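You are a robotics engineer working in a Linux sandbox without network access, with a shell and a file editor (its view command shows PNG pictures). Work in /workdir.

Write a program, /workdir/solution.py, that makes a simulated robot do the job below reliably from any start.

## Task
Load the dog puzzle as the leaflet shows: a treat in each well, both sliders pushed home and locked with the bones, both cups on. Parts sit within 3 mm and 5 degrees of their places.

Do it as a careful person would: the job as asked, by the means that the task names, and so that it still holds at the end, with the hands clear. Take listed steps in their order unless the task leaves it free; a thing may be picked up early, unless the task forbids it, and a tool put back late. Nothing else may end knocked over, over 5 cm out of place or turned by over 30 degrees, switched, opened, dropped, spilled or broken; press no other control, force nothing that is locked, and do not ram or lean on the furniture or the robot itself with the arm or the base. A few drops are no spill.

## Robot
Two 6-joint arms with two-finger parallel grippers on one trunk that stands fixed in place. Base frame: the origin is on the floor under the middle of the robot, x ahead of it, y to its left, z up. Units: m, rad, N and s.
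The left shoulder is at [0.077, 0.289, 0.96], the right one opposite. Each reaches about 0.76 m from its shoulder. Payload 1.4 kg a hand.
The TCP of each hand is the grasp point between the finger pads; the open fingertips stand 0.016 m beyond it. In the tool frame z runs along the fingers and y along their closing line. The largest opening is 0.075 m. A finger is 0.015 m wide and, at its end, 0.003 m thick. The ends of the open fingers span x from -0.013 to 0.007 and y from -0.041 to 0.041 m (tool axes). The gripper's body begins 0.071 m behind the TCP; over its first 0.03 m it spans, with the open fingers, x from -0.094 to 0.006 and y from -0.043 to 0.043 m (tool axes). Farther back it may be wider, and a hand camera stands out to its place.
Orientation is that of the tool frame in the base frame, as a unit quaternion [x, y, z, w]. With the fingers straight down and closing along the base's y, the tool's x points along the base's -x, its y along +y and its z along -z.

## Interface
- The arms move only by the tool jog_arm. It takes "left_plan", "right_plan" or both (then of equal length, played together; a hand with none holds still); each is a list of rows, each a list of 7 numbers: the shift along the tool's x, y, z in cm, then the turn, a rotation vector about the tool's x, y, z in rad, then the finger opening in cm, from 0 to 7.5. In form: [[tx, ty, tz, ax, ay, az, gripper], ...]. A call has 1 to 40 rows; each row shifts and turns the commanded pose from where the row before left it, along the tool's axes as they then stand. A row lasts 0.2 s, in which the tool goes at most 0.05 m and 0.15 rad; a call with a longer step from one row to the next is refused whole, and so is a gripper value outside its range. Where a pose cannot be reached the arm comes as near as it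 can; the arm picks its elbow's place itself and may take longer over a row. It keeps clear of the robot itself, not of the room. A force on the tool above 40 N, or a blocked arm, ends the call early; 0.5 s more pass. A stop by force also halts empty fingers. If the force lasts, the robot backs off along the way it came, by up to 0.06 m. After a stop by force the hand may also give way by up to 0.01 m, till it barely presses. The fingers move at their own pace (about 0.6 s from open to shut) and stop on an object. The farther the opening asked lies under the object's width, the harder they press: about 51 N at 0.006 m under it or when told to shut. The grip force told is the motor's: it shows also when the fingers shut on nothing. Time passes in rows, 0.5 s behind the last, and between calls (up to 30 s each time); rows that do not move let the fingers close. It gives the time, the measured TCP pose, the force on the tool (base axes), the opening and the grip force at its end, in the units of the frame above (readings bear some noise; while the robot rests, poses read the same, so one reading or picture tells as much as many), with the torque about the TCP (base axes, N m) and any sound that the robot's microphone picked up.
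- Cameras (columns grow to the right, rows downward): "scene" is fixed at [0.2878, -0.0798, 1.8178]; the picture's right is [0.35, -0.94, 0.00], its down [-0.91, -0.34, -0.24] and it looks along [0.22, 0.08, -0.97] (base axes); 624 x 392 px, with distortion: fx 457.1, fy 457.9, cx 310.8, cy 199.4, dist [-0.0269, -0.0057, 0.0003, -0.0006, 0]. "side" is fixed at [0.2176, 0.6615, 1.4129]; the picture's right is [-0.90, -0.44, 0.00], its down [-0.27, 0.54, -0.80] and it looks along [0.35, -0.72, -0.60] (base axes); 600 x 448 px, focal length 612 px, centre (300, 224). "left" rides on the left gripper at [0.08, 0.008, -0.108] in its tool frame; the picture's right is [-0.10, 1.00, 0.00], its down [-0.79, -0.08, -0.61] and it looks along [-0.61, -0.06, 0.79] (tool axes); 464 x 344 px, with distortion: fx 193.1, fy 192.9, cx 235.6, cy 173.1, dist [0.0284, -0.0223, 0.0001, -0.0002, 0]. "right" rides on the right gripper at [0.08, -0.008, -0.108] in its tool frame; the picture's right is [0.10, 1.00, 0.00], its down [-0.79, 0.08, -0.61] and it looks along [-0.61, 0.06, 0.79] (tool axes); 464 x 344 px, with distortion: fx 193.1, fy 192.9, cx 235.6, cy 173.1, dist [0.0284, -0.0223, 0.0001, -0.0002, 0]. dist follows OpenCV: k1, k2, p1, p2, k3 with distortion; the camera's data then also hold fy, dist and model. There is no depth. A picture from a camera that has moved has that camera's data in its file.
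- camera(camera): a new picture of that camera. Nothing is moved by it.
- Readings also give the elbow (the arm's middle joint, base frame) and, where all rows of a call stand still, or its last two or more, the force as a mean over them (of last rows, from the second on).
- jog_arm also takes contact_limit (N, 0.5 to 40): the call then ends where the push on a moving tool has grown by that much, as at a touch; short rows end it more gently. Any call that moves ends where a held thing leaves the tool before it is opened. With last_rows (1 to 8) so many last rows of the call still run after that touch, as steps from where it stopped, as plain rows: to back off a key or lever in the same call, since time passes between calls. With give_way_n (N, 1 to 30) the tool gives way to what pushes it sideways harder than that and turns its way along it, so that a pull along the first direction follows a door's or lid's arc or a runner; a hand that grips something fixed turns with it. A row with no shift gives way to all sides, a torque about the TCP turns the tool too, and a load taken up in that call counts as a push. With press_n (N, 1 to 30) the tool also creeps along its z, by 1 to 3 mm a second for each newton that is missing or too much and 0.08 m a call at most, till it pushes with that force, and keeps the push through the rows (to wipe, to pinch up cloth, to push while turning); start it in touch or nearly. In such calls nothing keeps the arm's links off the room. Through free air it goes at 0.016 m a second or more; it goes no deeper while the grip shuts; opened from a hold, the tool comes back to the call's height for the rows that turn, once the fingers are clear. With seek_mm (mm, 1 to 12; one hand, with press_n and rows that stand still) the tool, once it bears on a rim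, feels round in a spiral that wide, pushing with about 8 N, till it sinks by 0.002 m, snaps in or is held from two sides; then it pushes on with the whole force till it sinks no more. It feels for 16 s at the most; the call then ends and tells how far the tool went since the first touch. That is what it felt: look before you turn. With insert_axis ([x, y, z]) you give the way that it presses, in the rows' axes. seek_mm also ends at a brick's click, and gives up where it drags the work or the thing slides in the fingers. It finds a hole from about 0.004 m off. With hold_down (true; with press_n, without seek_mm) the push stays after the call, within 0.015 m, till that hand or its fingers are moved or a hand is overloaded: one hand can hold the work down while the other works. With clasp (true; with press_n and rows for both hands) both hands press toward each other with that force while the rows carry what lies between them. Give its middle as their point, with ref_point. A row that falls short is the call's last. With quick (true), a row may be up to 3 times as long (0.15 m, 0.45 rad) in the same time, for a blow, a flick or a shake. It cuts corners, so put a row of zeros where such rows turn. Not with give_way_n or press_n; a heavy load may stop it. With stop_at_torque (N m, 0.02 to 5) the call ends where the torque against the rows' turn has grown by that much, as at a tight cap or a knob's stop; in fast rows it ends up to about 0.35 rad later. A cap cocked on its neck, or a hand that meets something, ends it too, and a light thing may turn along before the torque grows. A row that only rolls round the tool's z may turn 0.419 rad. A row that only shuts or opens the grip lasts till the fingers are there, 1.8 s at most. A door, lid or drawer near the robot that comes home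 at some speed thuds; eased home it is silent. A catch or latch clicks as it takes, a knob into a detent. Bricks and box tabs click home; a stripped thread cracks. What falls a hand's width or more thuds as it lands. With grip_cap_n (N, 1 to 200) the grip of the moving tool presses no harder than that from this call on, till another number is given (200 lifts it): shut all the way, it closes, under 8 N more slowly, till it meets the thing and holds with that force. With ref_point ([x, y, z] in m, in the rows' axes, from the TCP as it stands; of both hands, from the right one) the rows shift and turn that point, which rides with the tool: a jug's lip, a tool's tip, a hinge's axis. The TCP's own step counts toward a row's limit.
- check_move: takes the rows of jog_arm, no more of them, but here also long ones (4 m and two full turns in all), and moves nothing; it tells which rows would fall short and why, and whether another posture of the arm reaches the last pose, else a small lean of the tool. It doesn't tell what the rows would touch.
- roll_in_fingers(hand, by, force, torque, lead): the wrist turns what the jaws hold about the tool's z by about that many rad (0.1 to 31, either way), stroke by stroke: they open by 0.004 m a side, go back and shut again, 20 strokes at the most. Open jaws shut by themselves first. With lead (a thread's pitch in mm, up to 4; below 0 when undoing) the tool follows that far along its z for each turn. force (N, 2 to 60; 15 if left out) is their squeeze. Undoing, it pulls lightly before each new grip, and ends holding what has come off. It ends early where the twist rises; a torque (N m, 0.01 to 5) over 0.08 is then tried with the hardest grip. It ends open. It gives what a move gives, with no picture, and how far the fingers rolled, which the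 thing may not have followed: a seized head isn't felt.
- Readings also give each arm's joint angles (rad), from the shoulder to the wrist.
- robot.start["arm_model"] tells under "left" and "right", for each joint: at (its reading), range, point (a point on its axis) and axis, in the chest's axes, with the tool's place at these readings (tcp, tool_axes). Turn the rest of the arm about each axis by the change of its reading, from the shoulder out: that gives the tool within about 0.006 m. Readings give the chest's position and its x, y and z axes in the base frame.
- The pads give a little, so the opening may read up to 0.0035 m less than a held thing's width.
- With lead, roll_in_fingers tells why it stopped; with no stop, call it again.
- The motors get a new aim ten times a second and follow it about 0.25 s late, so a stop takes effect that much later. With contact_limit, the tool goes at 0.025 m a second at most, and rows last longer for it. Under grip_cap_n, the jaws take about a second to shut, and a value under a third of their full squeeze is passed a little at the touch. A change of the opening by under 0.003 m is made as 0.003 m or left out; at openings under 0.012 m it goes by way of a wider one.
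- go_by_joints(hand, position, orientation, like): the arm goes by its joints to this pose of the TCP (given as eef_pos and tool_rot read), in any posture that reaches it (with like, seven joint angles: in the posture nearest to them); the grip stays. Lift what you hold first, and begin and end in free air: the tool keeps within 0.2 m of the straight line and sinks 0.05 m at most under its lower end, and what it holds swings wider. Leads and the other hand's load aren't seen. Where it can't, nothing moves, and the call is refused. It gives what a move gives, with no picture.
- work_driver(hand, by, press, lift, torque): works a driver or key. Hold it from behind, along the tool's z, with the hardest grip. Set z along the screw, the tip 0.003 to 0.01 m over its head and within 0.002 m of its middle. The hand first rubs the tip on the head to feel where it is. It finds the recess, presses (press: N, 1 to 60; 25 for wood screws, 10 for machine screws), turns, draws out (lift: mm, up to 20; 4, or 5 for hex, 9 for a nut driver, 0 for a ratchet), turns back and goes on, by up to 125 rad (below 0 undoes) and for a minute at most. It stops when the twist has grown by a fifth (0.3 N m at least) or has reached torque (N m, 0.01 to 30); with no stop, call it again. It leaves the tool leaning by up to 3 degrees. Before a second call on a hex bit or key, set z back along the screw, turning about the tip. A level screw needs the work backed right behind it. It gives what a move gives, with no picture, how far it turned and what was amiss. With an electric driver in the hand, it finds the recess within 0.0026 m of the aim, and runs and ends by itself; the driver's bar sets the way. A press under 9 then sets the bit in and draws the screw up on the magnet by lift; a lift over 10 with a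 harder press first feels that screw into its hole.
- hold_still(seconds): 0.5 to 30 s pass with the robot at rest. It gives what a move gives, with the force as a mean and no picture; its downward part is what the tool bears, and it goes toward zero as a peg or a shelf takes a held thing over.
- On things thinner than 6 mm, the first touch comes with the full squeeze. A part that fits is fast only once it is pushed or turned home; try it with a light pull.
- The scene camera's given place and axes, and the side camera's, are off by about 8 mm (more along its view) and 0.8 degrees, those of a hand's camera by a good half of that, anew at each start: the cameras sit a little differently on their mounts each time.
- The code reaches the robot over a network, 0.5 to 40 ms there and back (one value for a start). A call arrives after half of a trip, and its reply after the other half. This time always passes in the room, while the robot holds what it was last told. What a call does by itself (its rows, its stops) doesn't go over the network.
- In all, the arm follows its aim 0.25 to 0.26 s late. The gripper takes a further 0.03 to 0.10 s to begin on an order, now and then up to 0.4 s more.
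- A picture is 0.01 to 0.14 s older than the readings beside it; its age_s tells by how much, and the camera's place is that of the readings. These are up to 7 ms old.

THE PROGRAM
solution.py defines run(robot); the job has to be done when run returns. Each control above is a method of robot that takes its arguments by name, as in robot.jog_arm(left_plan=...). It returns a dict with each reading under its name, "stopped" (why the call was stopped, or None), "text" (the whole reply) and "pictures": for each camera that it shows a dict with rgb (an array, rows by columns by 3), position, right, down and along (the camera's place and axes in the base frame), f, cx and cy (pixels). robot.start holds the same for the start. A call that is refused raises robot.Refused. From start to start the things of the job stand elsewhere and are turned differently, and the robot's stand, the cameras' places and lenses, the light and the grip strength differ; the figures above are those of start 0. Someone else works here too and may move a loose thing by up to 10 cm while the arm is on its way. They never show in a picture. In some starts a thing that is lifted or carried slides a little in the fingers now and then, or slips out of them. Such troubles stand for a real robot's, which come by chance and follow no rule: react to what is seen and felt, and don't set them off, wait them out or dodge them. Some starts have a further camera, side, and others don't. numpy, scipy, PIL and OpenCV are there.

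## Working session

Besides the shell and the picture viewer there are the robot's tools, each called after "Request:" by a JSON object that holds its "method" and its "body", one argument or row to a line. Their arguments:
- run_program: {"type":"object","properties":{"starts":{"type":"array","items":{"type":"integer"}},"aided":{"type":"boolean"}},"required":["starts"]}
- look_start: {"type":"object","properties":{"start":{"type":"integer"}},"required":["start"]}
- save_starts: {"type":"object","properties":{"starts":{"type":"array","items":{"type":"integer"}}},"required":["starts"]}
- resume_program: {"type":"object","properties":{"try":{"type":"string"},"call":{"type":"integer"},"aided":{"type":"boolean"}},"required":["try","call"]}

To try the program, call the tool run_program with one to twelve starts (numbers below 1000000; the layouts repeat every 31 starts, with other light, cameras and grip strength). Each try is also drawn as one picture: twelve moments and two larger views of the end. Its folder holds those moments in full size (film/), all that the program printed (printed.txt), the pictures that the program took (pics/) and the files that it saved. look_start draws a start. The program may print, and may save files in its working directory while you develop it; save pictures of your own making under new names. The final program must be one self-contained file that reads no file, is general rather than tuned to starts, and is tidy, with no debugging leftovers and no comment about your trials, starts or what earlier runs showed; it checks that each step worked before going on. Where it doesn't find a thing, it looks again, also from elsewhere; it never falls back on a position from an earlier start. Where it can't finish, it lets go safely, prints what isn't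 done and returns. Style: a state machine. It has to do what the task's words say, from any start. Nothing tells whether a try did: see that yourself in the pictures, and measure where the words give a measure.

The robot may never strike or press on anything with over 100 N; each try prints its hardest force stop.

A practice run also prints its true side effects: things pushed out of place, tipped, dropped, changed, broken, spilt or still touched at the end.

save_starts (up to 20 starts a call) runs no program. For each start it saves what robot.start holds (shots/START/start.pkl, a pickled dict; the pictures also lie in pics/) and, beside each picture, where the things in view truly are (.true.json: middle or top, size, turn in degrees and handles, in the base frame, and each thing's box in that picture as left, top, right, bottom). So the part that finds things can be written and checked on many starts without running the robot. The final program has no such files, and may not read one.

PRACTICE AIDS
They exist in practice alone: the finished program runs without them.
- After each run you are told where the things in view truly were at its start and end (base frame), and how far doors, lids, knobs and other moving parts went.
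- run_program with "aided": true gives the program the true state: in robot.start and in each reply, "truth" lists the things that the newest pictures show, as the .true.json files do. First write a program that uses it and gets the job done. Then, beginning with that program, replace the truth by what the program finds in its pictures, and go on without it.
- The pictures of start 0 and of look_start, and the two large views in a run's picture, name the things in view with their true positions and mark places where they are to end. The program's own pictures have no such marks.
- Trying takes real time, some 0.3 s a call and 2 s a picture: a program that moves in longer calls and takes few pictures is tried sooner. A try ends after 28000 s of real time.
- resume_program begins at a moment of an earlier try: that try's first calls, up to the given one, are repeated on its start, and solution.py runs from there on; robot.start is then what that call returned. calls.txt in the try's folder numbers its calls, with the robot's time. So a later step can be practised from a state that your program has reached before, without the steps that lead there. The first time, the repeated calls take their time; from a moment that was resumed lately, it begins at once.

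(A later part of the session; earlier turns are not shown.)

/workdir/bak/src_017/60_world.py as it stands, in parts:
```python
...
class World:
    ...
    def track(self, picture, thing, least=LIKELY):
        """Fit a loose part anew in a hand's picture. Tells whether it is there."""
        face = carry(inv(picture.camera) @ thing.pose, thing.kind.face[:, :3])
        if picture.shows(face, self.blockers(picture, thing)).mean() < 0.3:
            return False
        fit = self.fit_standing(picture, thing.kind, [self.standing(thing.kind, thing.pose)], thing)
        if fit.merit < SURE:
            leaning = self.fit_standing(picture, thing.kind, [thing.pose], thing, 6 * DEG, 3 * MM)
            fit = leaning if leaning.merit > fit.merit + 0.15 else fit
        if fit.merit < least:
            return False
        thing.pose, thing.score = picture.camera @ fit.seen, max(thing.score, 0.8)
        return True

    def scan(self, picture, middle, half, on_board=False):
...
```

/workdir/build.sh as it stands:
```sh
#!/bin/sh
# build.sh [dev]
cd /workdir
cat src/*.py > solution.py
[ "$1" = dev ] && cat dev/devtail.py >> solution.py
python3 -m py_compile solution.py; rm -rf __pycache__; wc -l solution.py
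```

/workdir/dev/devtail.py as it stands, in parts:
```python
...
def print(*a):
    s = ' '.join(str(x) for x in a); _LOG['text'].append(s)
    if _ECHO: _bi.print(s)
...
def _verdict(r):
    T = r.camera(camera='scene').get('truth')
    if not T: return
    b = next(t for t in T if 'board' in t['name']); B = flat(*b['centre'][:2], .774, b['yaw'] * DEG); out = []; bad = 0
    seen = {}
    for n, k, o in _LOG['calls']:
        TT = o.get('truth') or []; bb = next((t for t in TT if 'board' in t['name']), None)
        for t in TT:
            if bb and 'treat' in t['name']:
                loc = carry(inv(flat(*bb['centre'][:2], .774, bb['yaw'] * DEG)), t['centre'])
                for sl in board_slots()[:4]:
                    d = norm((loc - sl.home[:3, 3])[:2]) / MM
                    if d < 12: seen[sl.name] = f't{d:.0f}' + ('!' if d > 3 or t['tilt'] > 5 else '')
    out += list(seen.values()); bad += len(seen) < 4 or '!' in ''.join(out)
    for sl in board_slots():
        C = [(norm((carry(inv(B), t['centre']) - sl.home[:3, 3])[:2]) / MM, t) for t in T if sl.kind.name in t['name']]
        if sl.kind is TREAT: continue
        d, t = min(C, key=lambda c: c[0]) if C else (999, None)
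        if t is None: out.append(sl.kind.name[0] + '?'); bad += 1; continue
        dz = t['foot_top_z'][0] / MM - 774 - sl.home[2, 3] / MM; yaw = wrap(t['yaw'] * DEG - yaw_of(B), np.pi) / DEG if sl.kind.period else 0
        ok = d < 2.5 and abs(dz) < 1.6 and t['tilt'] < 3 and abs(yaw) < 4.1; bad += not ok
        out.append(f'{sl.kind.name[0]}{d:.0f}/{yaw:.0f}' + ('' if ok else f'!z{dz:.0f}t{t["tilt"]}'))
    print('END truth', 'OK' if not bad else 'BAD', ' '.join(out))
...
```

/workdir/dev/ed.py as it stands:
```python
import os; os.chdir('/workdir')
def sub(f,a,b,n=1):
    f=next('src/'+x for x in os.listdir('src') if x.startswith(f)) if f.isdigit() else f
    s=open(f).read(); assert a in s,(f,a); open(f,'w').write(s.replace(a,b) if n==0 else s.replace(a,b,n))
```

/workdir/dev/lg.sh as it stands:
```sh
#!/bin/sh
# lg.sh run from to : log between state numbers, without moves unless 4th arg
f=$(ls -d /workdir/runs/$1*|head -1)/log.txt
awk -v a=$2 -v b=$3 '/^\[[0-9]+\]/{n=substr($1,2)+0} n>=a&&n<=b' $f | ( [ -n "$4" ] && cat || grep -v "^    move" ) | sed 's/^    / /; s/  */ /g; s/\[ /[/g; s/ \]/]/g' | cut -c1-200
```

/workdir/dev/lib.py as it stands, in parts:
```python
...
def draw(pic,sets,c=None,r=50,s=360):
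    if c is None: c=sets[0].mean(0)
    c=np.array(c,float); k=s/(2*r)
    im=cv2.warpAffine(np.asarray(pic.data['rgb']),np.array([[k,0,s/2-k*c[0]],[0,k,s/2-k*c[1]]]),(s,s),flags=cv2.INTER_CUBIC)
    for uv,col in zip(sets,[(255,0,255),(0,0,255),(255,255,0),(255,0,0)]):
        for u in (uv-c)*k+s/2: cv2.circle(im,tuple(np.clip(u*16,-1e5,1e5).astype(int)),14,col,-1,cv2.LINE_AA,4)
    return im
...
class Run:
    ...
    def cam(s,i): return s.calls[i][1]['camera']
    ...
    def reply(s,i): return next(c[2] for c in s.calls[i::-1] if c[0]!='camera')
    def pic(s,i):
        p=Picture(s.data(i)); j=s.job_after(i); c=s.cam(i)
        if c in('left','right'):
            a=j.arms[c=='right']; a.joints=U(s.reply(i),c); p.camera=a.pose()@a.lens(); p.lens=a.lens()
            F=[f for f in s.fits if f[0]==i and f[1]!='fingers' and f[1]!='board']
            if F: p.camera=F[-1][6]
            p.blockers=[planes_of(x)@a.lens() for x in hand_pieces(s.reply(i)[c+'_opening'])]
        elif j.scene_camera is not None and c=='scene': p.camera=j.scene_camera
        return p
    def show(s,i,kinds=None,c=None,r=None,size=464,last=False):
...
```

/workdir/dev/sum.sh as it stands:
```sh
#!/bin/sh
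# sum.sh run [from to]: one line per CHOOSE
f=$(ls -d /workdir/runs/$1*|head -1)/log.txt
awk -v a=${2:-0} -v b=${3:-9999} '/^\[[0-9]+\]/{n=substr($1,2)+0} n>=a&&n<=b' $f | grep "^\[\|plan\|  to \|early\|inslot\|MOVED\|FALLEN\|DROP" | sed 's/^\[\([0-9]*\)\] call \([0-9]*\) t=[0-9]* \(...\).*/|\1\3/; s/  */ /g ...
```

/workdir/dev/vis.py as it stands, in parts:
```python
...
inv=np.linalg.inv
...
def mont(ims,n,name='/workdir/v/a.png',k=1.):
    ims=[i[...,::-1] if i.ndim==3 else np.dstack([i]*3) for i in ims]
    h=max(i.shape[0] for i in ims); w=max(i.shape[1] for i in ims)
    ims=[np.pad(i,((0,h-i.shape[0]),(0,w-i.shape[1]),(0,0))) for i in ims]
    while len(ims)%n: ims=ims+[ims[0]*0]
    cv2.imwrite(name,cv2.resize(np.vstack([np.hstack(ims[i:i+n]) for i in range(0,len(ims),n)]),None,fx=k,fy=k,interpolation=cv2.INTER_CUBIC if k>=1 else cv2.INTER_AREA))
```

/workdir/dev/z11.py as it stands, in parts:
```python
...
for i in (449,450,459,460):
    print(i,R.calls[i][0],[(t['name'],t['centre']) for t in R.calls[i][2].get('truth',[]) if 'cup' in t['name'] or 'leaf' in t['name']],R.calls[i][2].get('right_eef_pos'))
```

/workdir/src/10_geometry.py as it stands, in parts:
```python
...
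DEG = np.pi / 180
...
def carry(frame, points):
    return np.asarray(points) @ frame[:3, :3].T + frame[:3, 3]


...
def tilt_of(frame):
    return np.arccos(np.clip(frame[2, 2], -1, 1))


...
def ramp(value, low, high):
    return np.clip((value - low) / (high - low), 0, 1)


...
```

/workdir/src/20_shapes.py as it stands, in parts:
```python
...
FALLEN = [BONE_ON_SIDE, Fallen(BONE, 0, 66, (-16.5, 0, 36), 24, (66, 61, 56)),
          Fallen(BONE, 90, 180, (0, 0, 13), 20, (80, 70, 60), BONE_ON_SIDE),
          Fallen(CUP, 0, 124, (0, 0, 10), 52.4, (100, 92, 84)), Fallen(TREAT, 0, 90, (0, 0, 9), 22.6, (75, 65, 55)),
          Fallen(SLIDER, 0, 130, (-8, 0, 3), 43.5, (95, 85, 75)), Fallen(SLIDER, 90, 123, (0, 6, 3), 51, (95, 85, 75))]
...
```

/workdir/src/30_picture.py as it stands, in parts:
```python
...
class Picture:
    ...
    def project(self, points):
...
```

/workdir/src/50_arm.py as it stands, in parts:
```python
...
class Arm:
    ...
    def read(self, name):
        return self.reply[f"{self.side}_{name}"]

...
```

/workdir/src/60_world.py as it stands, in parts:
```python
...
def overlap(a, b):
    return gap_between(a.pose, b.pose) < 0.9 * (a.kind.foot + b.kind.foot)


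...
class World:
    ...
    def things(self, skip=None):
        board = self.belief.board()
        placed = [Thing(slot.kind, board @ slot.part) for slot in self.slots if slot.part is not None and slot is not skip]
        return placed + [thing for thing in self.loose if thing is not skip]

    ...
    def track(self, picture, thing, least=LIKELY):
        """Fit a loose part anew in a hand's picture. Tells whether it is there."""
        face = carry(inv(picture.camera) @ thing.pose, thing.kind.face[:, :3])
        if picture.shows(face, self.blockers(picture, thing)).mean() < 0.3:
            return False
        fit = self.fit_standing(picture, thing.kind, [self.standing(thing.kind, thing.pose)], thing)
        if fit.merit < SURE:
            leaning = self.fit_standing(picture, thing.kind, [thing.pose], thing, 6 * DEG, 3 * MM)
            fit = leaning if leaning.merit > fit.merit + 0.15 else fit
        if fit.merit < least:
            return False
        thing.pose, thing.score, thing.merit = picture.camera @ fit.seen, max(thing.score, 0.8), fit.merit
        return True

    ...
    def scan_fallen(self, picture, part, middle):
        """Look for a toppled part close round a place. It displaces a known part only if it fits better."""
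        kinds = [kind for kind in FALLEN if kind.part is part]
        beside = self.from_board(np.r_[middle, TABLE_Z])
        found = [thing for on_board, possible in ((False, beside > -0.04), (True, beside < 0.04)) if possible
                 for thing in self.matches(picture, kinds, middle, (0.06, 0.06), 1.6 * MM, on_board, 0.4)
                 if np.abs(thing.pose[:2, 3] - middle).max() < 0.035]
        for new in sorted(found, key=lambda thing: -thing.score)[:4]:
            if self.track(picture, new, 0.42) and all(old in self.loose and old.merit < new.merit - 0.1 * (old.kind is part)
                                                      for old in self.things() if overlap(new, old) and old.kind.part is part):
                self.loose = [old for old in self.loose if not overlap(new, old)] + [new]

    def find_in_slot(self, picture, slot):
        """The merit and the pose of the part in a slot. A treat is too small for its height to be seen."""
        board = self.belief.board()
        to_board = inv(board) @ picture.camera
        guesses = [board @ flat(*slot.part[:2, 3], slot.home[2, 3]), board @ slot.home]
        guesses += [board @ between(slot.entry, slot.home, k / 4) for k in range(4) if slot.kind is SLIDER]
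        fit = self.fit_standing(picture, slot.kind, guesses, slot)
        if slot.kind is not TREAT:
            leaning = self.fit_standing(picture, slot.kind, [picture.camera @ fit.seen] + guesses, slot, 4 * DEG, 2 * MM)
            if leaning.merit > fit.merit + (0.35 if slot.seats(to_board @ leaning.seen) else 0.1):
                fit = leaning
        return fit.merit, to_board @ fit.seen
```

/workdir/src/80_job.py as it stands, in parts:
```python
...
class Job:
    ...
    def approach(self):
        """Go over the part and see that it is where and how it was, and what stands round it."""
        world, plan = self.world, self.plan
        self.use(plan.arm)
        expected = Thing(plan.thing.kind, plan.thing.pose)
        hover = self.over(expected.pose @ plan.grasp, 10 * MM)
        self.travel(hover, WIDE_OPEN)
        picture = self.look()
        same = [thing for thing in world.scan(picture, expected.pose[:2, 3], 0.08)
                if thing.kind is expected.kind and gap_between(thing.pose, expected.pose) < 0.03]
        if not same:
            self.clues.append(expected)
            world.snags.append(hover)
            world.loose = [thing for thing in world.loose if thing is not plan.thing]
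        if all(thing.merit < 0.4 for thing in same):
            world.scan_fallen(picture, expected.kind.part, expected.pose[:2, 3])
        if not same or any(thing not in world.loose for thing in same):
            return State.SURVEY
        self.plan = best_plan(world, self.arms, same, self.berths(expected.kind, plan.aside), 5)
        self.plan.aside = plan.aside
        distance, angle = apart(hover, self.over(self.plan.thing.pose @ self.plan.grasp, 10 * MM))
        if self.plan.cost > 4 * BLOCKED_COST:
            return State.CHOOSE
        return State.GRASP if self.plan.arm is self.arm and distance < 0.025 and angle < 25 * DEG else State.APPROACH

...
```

Request:
{"method": "run_program", "body": {
  "starts": [23,24,25],
  "aided": true
}}

```text
start 23: the program ran to its end; ended at 1154 s after 545 calls; force stops 0; side effects: none; picture: runs/018_start23/film.png
truly, at the start (base frame, m): dog puzzle board middle [0.49, 0.135, 0.757], turned -90.0 degrees; liver treat middle [0.431, -0.102, 0.75], turned -90.0 degrees; liver treat middle [0.405, -0.162, 0.75], turned 19.0 degrees; liver treat middle [0.407, -0.215, 0.75], turned -124.0 degrees; liver treat middle [0.374, -0.273, 0.746], turned -114.0 degrees; puzzle slider middle [0.492, -0.101, 0.757], turned -102.0 degrees; puzzle cup middle [0.588, -0.126, 0.766], turned -61.0 degrees; locking bone middle [0.487, -0.18, 0.765], turned -90.0 degrees; puzzle slider middle [0.499, -0.248, 0.757], turned -90.0 degrees; puzzle cup middle [0.585, -0.211, 0.766], turned 104.0 degrees; locking bone middle [0.667, -0.246, 0.761], turned -44.0 degrees; puzzle parts tray middle [0.505, -0.18, 0.746], turned -90.0 degrees
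truly, at the end (base frame, m): dog puzzle board middle [0.49, 0.135, 0.757], turned -90.0 degrees; liver treat middle [0.443, 0.224, 0.766], turned -93.0 degrees; liver treat middle [0.536, 0.023, 0.755], turned 46.0 degrees; liver treat middle [0.536, 0.246, 0.755], turned -36.0 degrees; liver treat middle [0.443, 0.048, 0.766], turned -73.0 degrees; puzzle slider middle [0.535, 0.022, 0.777], turned -90.0 degrees; puzzle cup middle [0.442, 0.048, 0.79], turned -43.0 degrees; locking bone middle [0.536, 0.209, 0.77], turned -90.0 degrees; puzzle slider middle [0.536, 0.248, 0.777], turned 90.0 degrees; puzzle cup middle [0.441, 0.222, 0.79], turned -162.0 degrees; locking bone middle [0.536, 0.061, 0.77], turned -91.0 degrees; small yellow t-shirt middle [0.562, 0.491, 0.774], its own corners (two of the hem, then the upper outer ends) [[0.562, 0.422, 0.742], [0.562, 0.479, 0.741], [0.656, 0.52, 0.741], [0.48, 0.432, 0.745]], the middle of its top edge [0.567, 0.582, 0.741], 21% lying open; puzzle parts tray middle [0.517, -0.181, 0.746], turned -93.0 degrees
carry ended early: dropped on purpose
carry ended early: dropped on purpose
carry ended early: dropped on purpose
grasp ended early: the fingers did not close on the fallen bone
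grasp ended early: the fingers did not close on the fallen bone
carry ended early: dropped on purpose
The puzzle is loaded.
END truth BAD t2! t2 t1 t0 s0/0 s1/0 b0/0 b1/-1 c1/0 c1/0
END cpu 100s clock 1154.0 calls 545 pics 153

start 24: the program ran to its end; ended at 1121 s after 540 calls; force stops 0; side effects: none; picture: runs/018_start24/film.png
truly, at the start (base frame, m): dog puzzle board middle [0.47, 0.179, 0.757], turned 165.0 degrees; liver treat middle [0.441, -0.04, 0.75], turned -138.0 degrees; liver treat middle [0.431, -0.104, 0.75], turned -90.0 degrees; liver treat middle [0.424, -0.165, 0.75], turned 142.0 degrees; liver treat middle [0.374, -0.007, 0.746], turned 45.0 degrees; puzzle slider middle [0.499, -0.062, 0.757], turned -90.0 degrees; puzzle cup middle [0.571, -0.07, 0.766], turned -90.0 degrees; locking bone middle [0.487, -0.13, 0.765], turned -90.0 degrees; puzzle slider middle [0.499, -0.198, 0.757], turned -90.0 degrees; puzzle cup middle [0.572, -0.171, 0.766], turned -59.0 degrees; locking bone middle [0.677, -0.149, 0.761], turned 12.0 degrees; puzzle parts tray middle [0.505, -0.13, 0.746], turned -90.0 degrees; dog puzzle leaflet middle [0.755, 0.112, 0.873], turned -92.0 degrees
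truly, at the end (base frame, m): dog puzzle board middle [0.47, 0.179, 0.757], turned 165.0 degrees; liver treat middle [0.349, 0.163, 0.755], turned -174.0 degrees; liver treat middle [0.567, 0.204, 0.766], turned -64.0 degrees; liver treat middle [0.566, 0.106, 0.755], turned -36.0 degrees; liver treat middle [0.395, 0.248, 0.766], turned 4.0 degrees; puzzle slider middle [0.567, 0.106, 0.777], turned -15.0 degrees; puzzle cup middle [0.566, 0.202, 0.79], turned 15.0 degrees; locking bone middle [0.386, 0.153, 0.77], turned -15.0 degrees; puzzle slider middle [0.349, 0.164, 0.777], turned -15.0 degrees; puzzle cup middle [0.396, 0.248, 0.79], turned -59.0 degrees; locking bone middle [0.529, 0.116, 0.77], turned -13.0 degrees; small yellow t-shirt middle [0.562, 0.541, 0.774], its own corners (two of the hem, then the upper outer ends) [[0.562, 0.472, 0.742], [0.562, 0.529, 0.741], [0.656, 0.57, 0.741], [0.48, 0.482, 0.745]], the middle of its top edge [0.567, 0.632, 0.741], 21% lying open; puzzle parts tray middle [0.505, -0.13, 0.746], turned -90.0 degrees
carry ended early: dropped on purpose
grasp ended early: the treat is not between the fingers
carry ended early: dropped on purpose
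carry ended early: dropped on purpose
carry ended early: dropped on purpose
The puzzle is loaded.
END truth BAD t3! t1 t1 t1 s1/0 s0/0 b0/2 b1/0 c2/0 c2/0
END cpu 90s clock 1120.6 calls 540 pics 154

start 25: the program ran to its end; ended at 1099 s after 536 calls; force stops 0; side effects: none; picture: runs/018_start25/film.png
truly, at the start (base frame, m): dog puzzle board middle [0.49, 0.185, 0.757], turned -90.0 degrees; liver treat middle [0.408, -0.053, 0.75], turned -87.0 degrees; liver treat middle [0.406, -0.098, 0.75], turned -159.0 degrees; liver treat middle [0.431, -0.156, 0.75], turned -90.0 degrees; liver treat middle [0.312, -0.205, 0.746], turned 112.0 degrees; puzzle slider middle [0.499, -0.062, 0.757], turned -90.0 degrees; puzzle cup middle [0.571, -0.07, 0.766], turned -90.0 degrees; locking bone middle [0.487, -0.13, 0.765], turned -90.0 degrees; puzzle slider middle [0.499, -0.198, 0.757], turned -90.0 degrees; puzzle cup middle [0.571, -0.19, 0.766], turned -90.0 degrees; locking bone middle [0.639, -0.128, 0.761], turned 53.0 degrees; puzzle parts tray middle [0.505, -0.13, 0.746], turned -90.0 degrees
truly, at the end (base frame, m): dog puzzle board middle [0.49, 0.185, 0.757], turned -90.0 degrees; liver treat middle [0.441, 0.272, 0.766], turned -49.0 degrees; liver treat middle [0.535, 0.297, 0.755], turned -158.0 degrees; liver treat middle [0.442, 0.097, 0.766], turned -49.0 degrees; liver treat middle [0.536, 0.074, 0.755], turned 163.0 degrees; puzzle slider middle [0.537, 0.072, 0.777], turned -90.0 degrees; puzzle cup middle [0.441, 0.098, 0.79], turned -54.0 degrees; locking bone middle [0.535, 0.258, 0.77], turned 90.0 degrees; puzzle slider middle [0.537, 0.298, 0.777], turned 90.0 degrees; puzzle cup middle [0.442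, 0.272, 0.79], turned 5.0 degrees; locking bone middle [0.535, 0.111, 0.77], turned 90.0 degrees; small yellow t-shirt middle [0.562, 0.541, 0.774], its own corners (two of the hem, then the upper outer ends) [[0.562, 0.472, 0.742], [0.562, 0.529, 0.741], [0.656, 0.57, 0.741], [0.48, 0.482, 0.745]], the middle of its top edge [0.567, 0.632, 0.741], 21% lying open; puzzle parts tray middle [0.507, -0.129, 0.746], turned -90.0 degrees
carry ended early: dropped on purpose
carry ended early: dropped on purpose
carry ended early: dropped on purpose
carry ended early: dropped on purpose
The puzzle is loaded.
END truth BAD t1! t0 t1 t1 s1/0 s1/0 b1/0 b1/0 c1/0 c1/0
END cpu 83s clock 1099.2 calls 536 pics 153
```

```bash
cd /workdir/dev && for s in 23 24 25; do sh sum.sh 018_start$s | grep -A3 "DROP" | cut -c1-250 | grep "DROP\|fallen\|FALLEN"; echo; done; python3 - <<'E'
from lib import *
for s in (23,24,25):
    R=Run(f'018_start{s}'); last=None; out=[]
    for i in R.idx:
        T=[(t['name'].split()[-1],round(t['tilt']/10)*10) for t in R.calls[i][2].get('truth') or [] if t.get('tilt',0)>25 and 'leaf' not in t['name']]
        if T and T!=last: out.append(f'{i}{T}'); last=T
    print(s,' '.join(out).replace("'","")[:700])
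E
```

```text
3CHO 3.5 R treat [432.8 -92.8] t14 y30 w 23 |4APP 2.9 R treat [430.8 -93.8] t14 y30 w 23 |5GRA LIF DROP treat cost 30 h 0.075carry: dropped on purpose|7REC|8SEA
52CHO 4.3 R slider [511.9 -239.] t7 y-32 w 17 |53APP 3.8 R slider [511.7 -238.8] t7 y-32 w 17 |54GRA LIF DROP slider cost inf h 0.025 CAR to [320 -20] SET REL
81CHO 5.9 R bone [500.4 -169.5] t7 y-2 w 45 |82APP 5.2 R bone [500.6 -170.4] t7 y-2 w 45 |83GRA LIF DROP bone cost 10 h 0.025carry: dropped on purpose|85REC|86SEA FALLEN 0 [314.5 -94. 740 ] y-55 m0.64
87CHO 5.9 R fallen bone [314.5 -94. 740 ] t-36 y-55 w 45 |88APP 6.1 R fallen bone [313.3 -94.5 740 ] t-36 y-55 w 45 |89GRA LIF CAR to [328.4 -92.9 760.2] SET REL
103CHO 12.6 R bone [666.4 -230.4 740 ] t35 y30 w 47 |104APP 12.3 R bone [667.8 -235.3 740 ] t35 y26 w 47 |105GRA LIF DROP bone cost 10 h 0.025carry: dropped on purpose|107REC|108SEA FALLEN 1 [317.1 -85.9 738.4] y-52 m0.70
109CHO 5.0 R fallen bone [317.1 -85.9 738.4] t-43 y-52 w 24 |110APP 6.5 R fallen bone [314. -84.1 737.2] t-41 y-54 w 24 |111GRAgrasp: the fingers did not close on the fallen bone|112REC|113SUR
114CHO 9.3 R fallen bone [314.5 -81.4 737.9] t-14 y-52 w 24 |115APP 6.8 R fallen bone [305.6 -83.3 738.5] t-24 y-49 w 24 |116GRAgrasp: the fingers did not close on the fallen bone|117REC|118SUR
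119CHO 6.5 R fallen bone [307.3 -83.6 737.8] t-46 y-46 w 24 |120APP FALLEN 0 [298.8 -87.2 740 ] y-71 m0.78|121SUR
138CHO 3.6 R cup [599.2 -203.2] t21 y10 w 18 |139APP 1.9 R cup [595.3 -204.7 744.1] t21 y10 w 18 |140GRA LIF DROP cup cost 36 h 0.095carry: dropped on purpose|142REC|143SEA FALLEN 3 [341.5 -42. 740 ] y118 m0.69
144CHO 8.5 L fallen cup [341.5 -42. 740 ] t54 y-62 w 52 |145APP 8.1 L fallen cup [342.2 -43.4 740 ] t54 y-57 w 52 |146GRA LIF CAR to [296.2 58.4 769.8] SET REL

3CHO 2.5 L treat [375.2 -3.2 740 ] t-0 y-30 w 23 |4APP 1.7 L treat [375. -3.4 740 ] t-0 y-30 w 23 |5GRA LIF DROP treat cost 44 h 0.115carry: dropped on purpose|7REC|8SEA
71CHO 3.5 L slider [501.6 -57.6] t21 y-40 w 17 |72APP 3.1 L slider [500.6 -59.8] t21 y-40 w 17 |73GRA LIF DROP slider cost inf h 0.025 CAR to L slider|76INS REL
93CHO 5.6 R bone [487.6 -127.2] t28 y0 w 45 |94APP 5.1 R bone [487.8 -127.] t28 y1 w 45 |95GRA LIF DROP bone cost 8 h 0.025carry: dropped on purpose|97REC|98SEA FALLEN 0 [325.6 -67.7 740 ] y90 m0.82
99CHO 6.7 L fallen bone [325.6 -67.7 740 ] t36 y-90 w 45 |100APP 7.0 L fallen bone [325.5 -67.6 740 ] t36 y-90 w 45 |101GRA LIF CAR to [311.6 -87.1 760.2] SET REL
115CHO 12.7 R bone [677.6 -142.4 740 ] t35 y10 w 24 |116APP 12.7 R bone [674. -144.5 740 ] t35 y13 w 24 |117GRA LIF DROP bone cost 10 h 0.025carry: dropped on purpose|119REC|120SEA FALLEN 1 [318.7 -78.6 740 ] y-29 m0.84
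121CHO 3.7 R fallen bone [318.7 -78.6 740 ] t-36 y-29 w 24 |122APP 3.4 R fallen bone [318.7 -78.1 740 ] t-36 y-28 w 24 |123GRA LIF CAR to [474.3 -71.7 760.9] SET REL
137CHO 5.6 R cup [574.4 -167.4] t21 y20 w 18 |138APP 5.0 R cup [574.3 -166.9] t21 y20 w 18 |139GRA LIF DROP cup cost 35 h 0.085carry: dropped on purpose|141REC|142SEA FALLEN 3 [471.1 -149.8] y101 m0.51
143CHO 8.9 L fallen cup [471.1 -149.8] t48 y-79 w 52 |144APP 8.0 L fallen cup [473. -145.9 744.9] t48 y-83 w 52 |145GRA LIF CAR to [303.2 -94.1 768.5] SET REL

3CHO 4.4 L treat [416.8 -49.6] t7 y0 w 23 |4APP 3.6 L treat [417.3 -49.6] t7 y0 w 23 |5GRA LIF DROP treat cost 35 h 0.085carry: dropped on purpose|7REC|8SEA
73CHO 3.7 L slider [510.2 -56.2] t21 y-40 w 17 |74APP 3.1 L slider [510 -56.2] t21 y-39 w 17 |75GRA LIF DROP slider cost inf h 0.025 CAR to R slider|78INS REL
102CHO 6.1 R bone [496.7 -129.6 743.9] t7 y1 w 45 |103APP 5.5 R bone [498.4 -125.7] t7 y1 w 45 |104GRA LIF DROP bone cost 10 h 0.025carry: dropped on purpose|106REC|107SEA FALLEN 0 [338.5 -84.8 740 ] y-49 m0.71
108CHO 6.5 R fallen bone [338.5 -84.8 740 ] t-30 y-49 w 45 |109APP 6.8 R fallen bone [339.4 -86. 740 ] t-30 y-49 w 45 |110GRA LIF CAR to [347.1 8.4 760.2] SET REL
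124CHO 12.5 R bone [647.2 -120 740 ] t35 y40 w 24 |125APP 13.4 R bone [649.1 -122.1 740 ] t35 y44 w 24 |126GRA LIF DROP bone cost 10 h 0.025carry: dropped on purpose|128REC|129SEA FALLEN 1 [341.2 -77.9 740 ] y-56 m0.85
130CHO 3.8 R fallen bone [341.2 -77.9 740 ] t-36 y-56 w 24 |131APP 3.5 R fallen bone [341.6 -78. 740 ] t-36 y-56 w 24 |132GRA LIF CAR to [352.7 -69.4 756.9] SET REL
146CHO 4.1 R cup [583.5 -183.5] t28 y10 w 18 |147APP 3.5 R cup [581.7 -186.8] t28 y10 w 18 |148GRA LIF DROP cup cost 31 h 0.075carry: dropped on purpose|150REC|151SEA FALLEN 3 [321.8 -3.5 740 ] y-106 m0.72
152CHO 8.2 R fallen cup [321.8 -3.5 740 ] t54 y74 w 52 |153APP 7.2 R fallen cup [320.3 -5.2 741. ] t49 y76 w 52 |154GRA LIF CAR to [281. -49. 768.5] SET REL

23 50[(treat, 180)] 268[(treat, 180), (bone, 90)] 282[(treat, 180)] 337[(treat, 180), (bone, 90)] 386[(treat, 180)] 452[(treat, 180), (cup, 120)] 472[(treat, 180)]
24 51[(treat, 180)] 295[(treat, 180), (bone, 90)] 313[(treat, 180)] 366[(treat, 180), (bone, 70)] 376[(treat, 180), (bone, 60)] 378[(treat, 180)] 432[(treat, 180), (cup, 120)] 450[(treat, 180), (cup, 30)] 456[(treat, 180)]
25 70[(treat, 180)] 322[(treat, 180), (bone, 90)] 337[(treat, 180)] 387[(treat, 180), (bone, 70)] 396[(treat, 180), (bone, 60)] 398[(treat, 180)] 450[(treat, 180), (cup, 120)] 466[(treat, 180), (cup, 30)] 473[(treat, 180)]
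```

```bash
cd /workdir/dev && sh lg.sh 018_start23 108 111 | cut -c1-120; python3 - <<'E'
from lib import *
ims=[]
for s in (23,25):
    R=Run(f'018_start{s}'); got={0:0,1:0}
    for i in R.idx:
        if R.cam(i)=='scene' or R.reply(i)[R.cam(i)+'_opening']<.03: continue
        p=None
        for t in R.calls[i][2].get('truth') or []:
            if 'treat' not in t['name']: continue
            u=int(t['tilt']>170); e=np.array(R.reply(i)[R.cam(i)+'_eef_pos'])
            if norm(e-t['centre'])<.09 and got[u]<3:
                p=p or R.pic(i); b=t['box'] if 'box' in t else None
                c=p.project(carry(inv(p.camera),np.array(t['centre'])-[.005,0,0])); im=draw(p,[],c,28,200); im=np.clip((im/255.)**.6*255,0,255).astype(np.uint8)
                cv2.putText(im,f'{i} {"UP" if not u else "flipped"}',(3,14),0,.5,(255,255,255)); ims.append(im); got[u]+=1
R=Run('018_start23')
ims+=[R.show(i,['fallen bone'],r=50,size=200,last=True) for i in R.idx if 336<i<362 and R.cam(i)!='scene'][:6]
mont(ims,6)
E
```

```text
[108] call 336 t=714 SEARCH
 pic 337 board 317 0.89 jump 0.28deg 1.3mm
 track treat [355.1 -4.9] NO 38 m0.27 n12 [0. 0. 0.] tilt 0.0
 track fallen bone [318.3 -85.9] ok 102 m0.60 n1 [-0.7 -0.7 0.] tilt 0.0
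 track fallen bone [315.1 -85.9] NO 56 m0.35 n12 [0. 0. 0.] tilt 0.0
 track fallen bone [313.5 -87.5] ok 102 m0.70 n9 [3.6 1.6 -1.6] tilt 12.9
 FALLEN 1 [317.1 -85.9 738.4] yaw -52 m0.70
[109] call 338 t=716 CHOOSE
 plan 5.0 right fallen bone [317.1 -85.9 738.4] tilt -43 yaw -52 w 24 
[110] call 338 t=716 APPROACH
 pic 339 board 210 0.73 jump 0.17deg 1.7mm
 track fallen bone [317.1 -85.9] ok 73 m0.59 n7 [-3.1 1.8 -1.2] tilt 23.0
 plan 6.5 right fallen bone [314. -84.1 737.2] tilt -41 yaw -54 w 24 
[111] call 340 t=726 GRASP
 grip 40.0 -> 40.2 F 0.0
 pic 342 no board
 track fallen bone [314. -84.1] ok 83 m0.57 n7 [2.8 0.2 1.8] tilt 23.2
 pic 344 no board
 track fallen bone [316.8 -83.9] ok 79 m0.69 n7 [-2.2 1.4 -1.2] tilt 25.9
 pic 346 no board
 track fallen bone [314.6 -82.5] ok 75 m0.58 n7 [-0.2 1.1 0.] tilt 26.6
 grip 0.0 -> 0.0 F 1.6
 grip 40.0 -> 40.2 F 0.1
grasp ended early: the fingers did not close on the fallen bone
```

View /workdir/v/a.png

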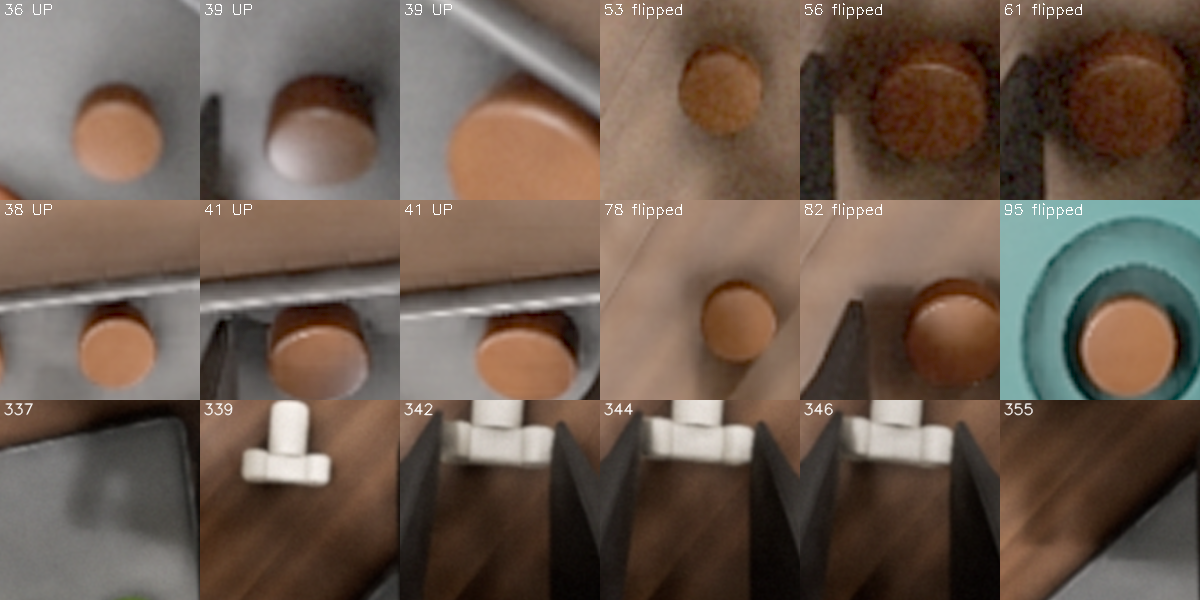

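```bash
cd /workdir/dev && cat > /tmp/e3.py <<'E'
from ed import *
sub('60','''        thing.pose, thing.score, thing.merit = picture.camera @ fit.seen, max(thing.score, 0.8), fit.merit
''','''        thing.pose, thing.score = picture.camera @ fit.seen, max(thing.score, 0.8)
        thing.merit = fit.merit * (1 - 0.5 * ramp(tilt_of(thing.pose), 0, 20 * DEG))
''')
s=open('src/60_world.py').read(); a=s.index('        for new in sorted(found, key=lambda thing: -thing.score)[:4]'); b=s.index('    def find_in_slot')
open('src/60_world.py','w').write(s[:a]+'''        found = [thing for thing in sorted(found, key=lambda thing: -thing.score)[:6] if self.track(picture, thing, 0.42)]
        new = max(found, key=lambda thing: thing.merit, default=None)
        if new and all(old in self.loose and old.merit < new.merit - 0.1
                       for old in self.things() if old.kind.part is part and overlap(new, old)):
            self.loose = [old for old in self.loose if not overlap(new, old)] + [new]

'''+s[b:])
sub('80','''        if all(thing.merit < 0.4 for thing in same):
''','''        if expected.kind in FALLEN or all(thing.merit < 0.4 for thing in same):
''')
sub('dev/devtail.py',"or t['tilt'] > 5 else","or 5 < t['tilt'] < 175 else")
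E
PYTHONPATH=. python3 /tmp/e3.py; cd .. && ./build.sh dev
```

```text
2213 solution.py
```

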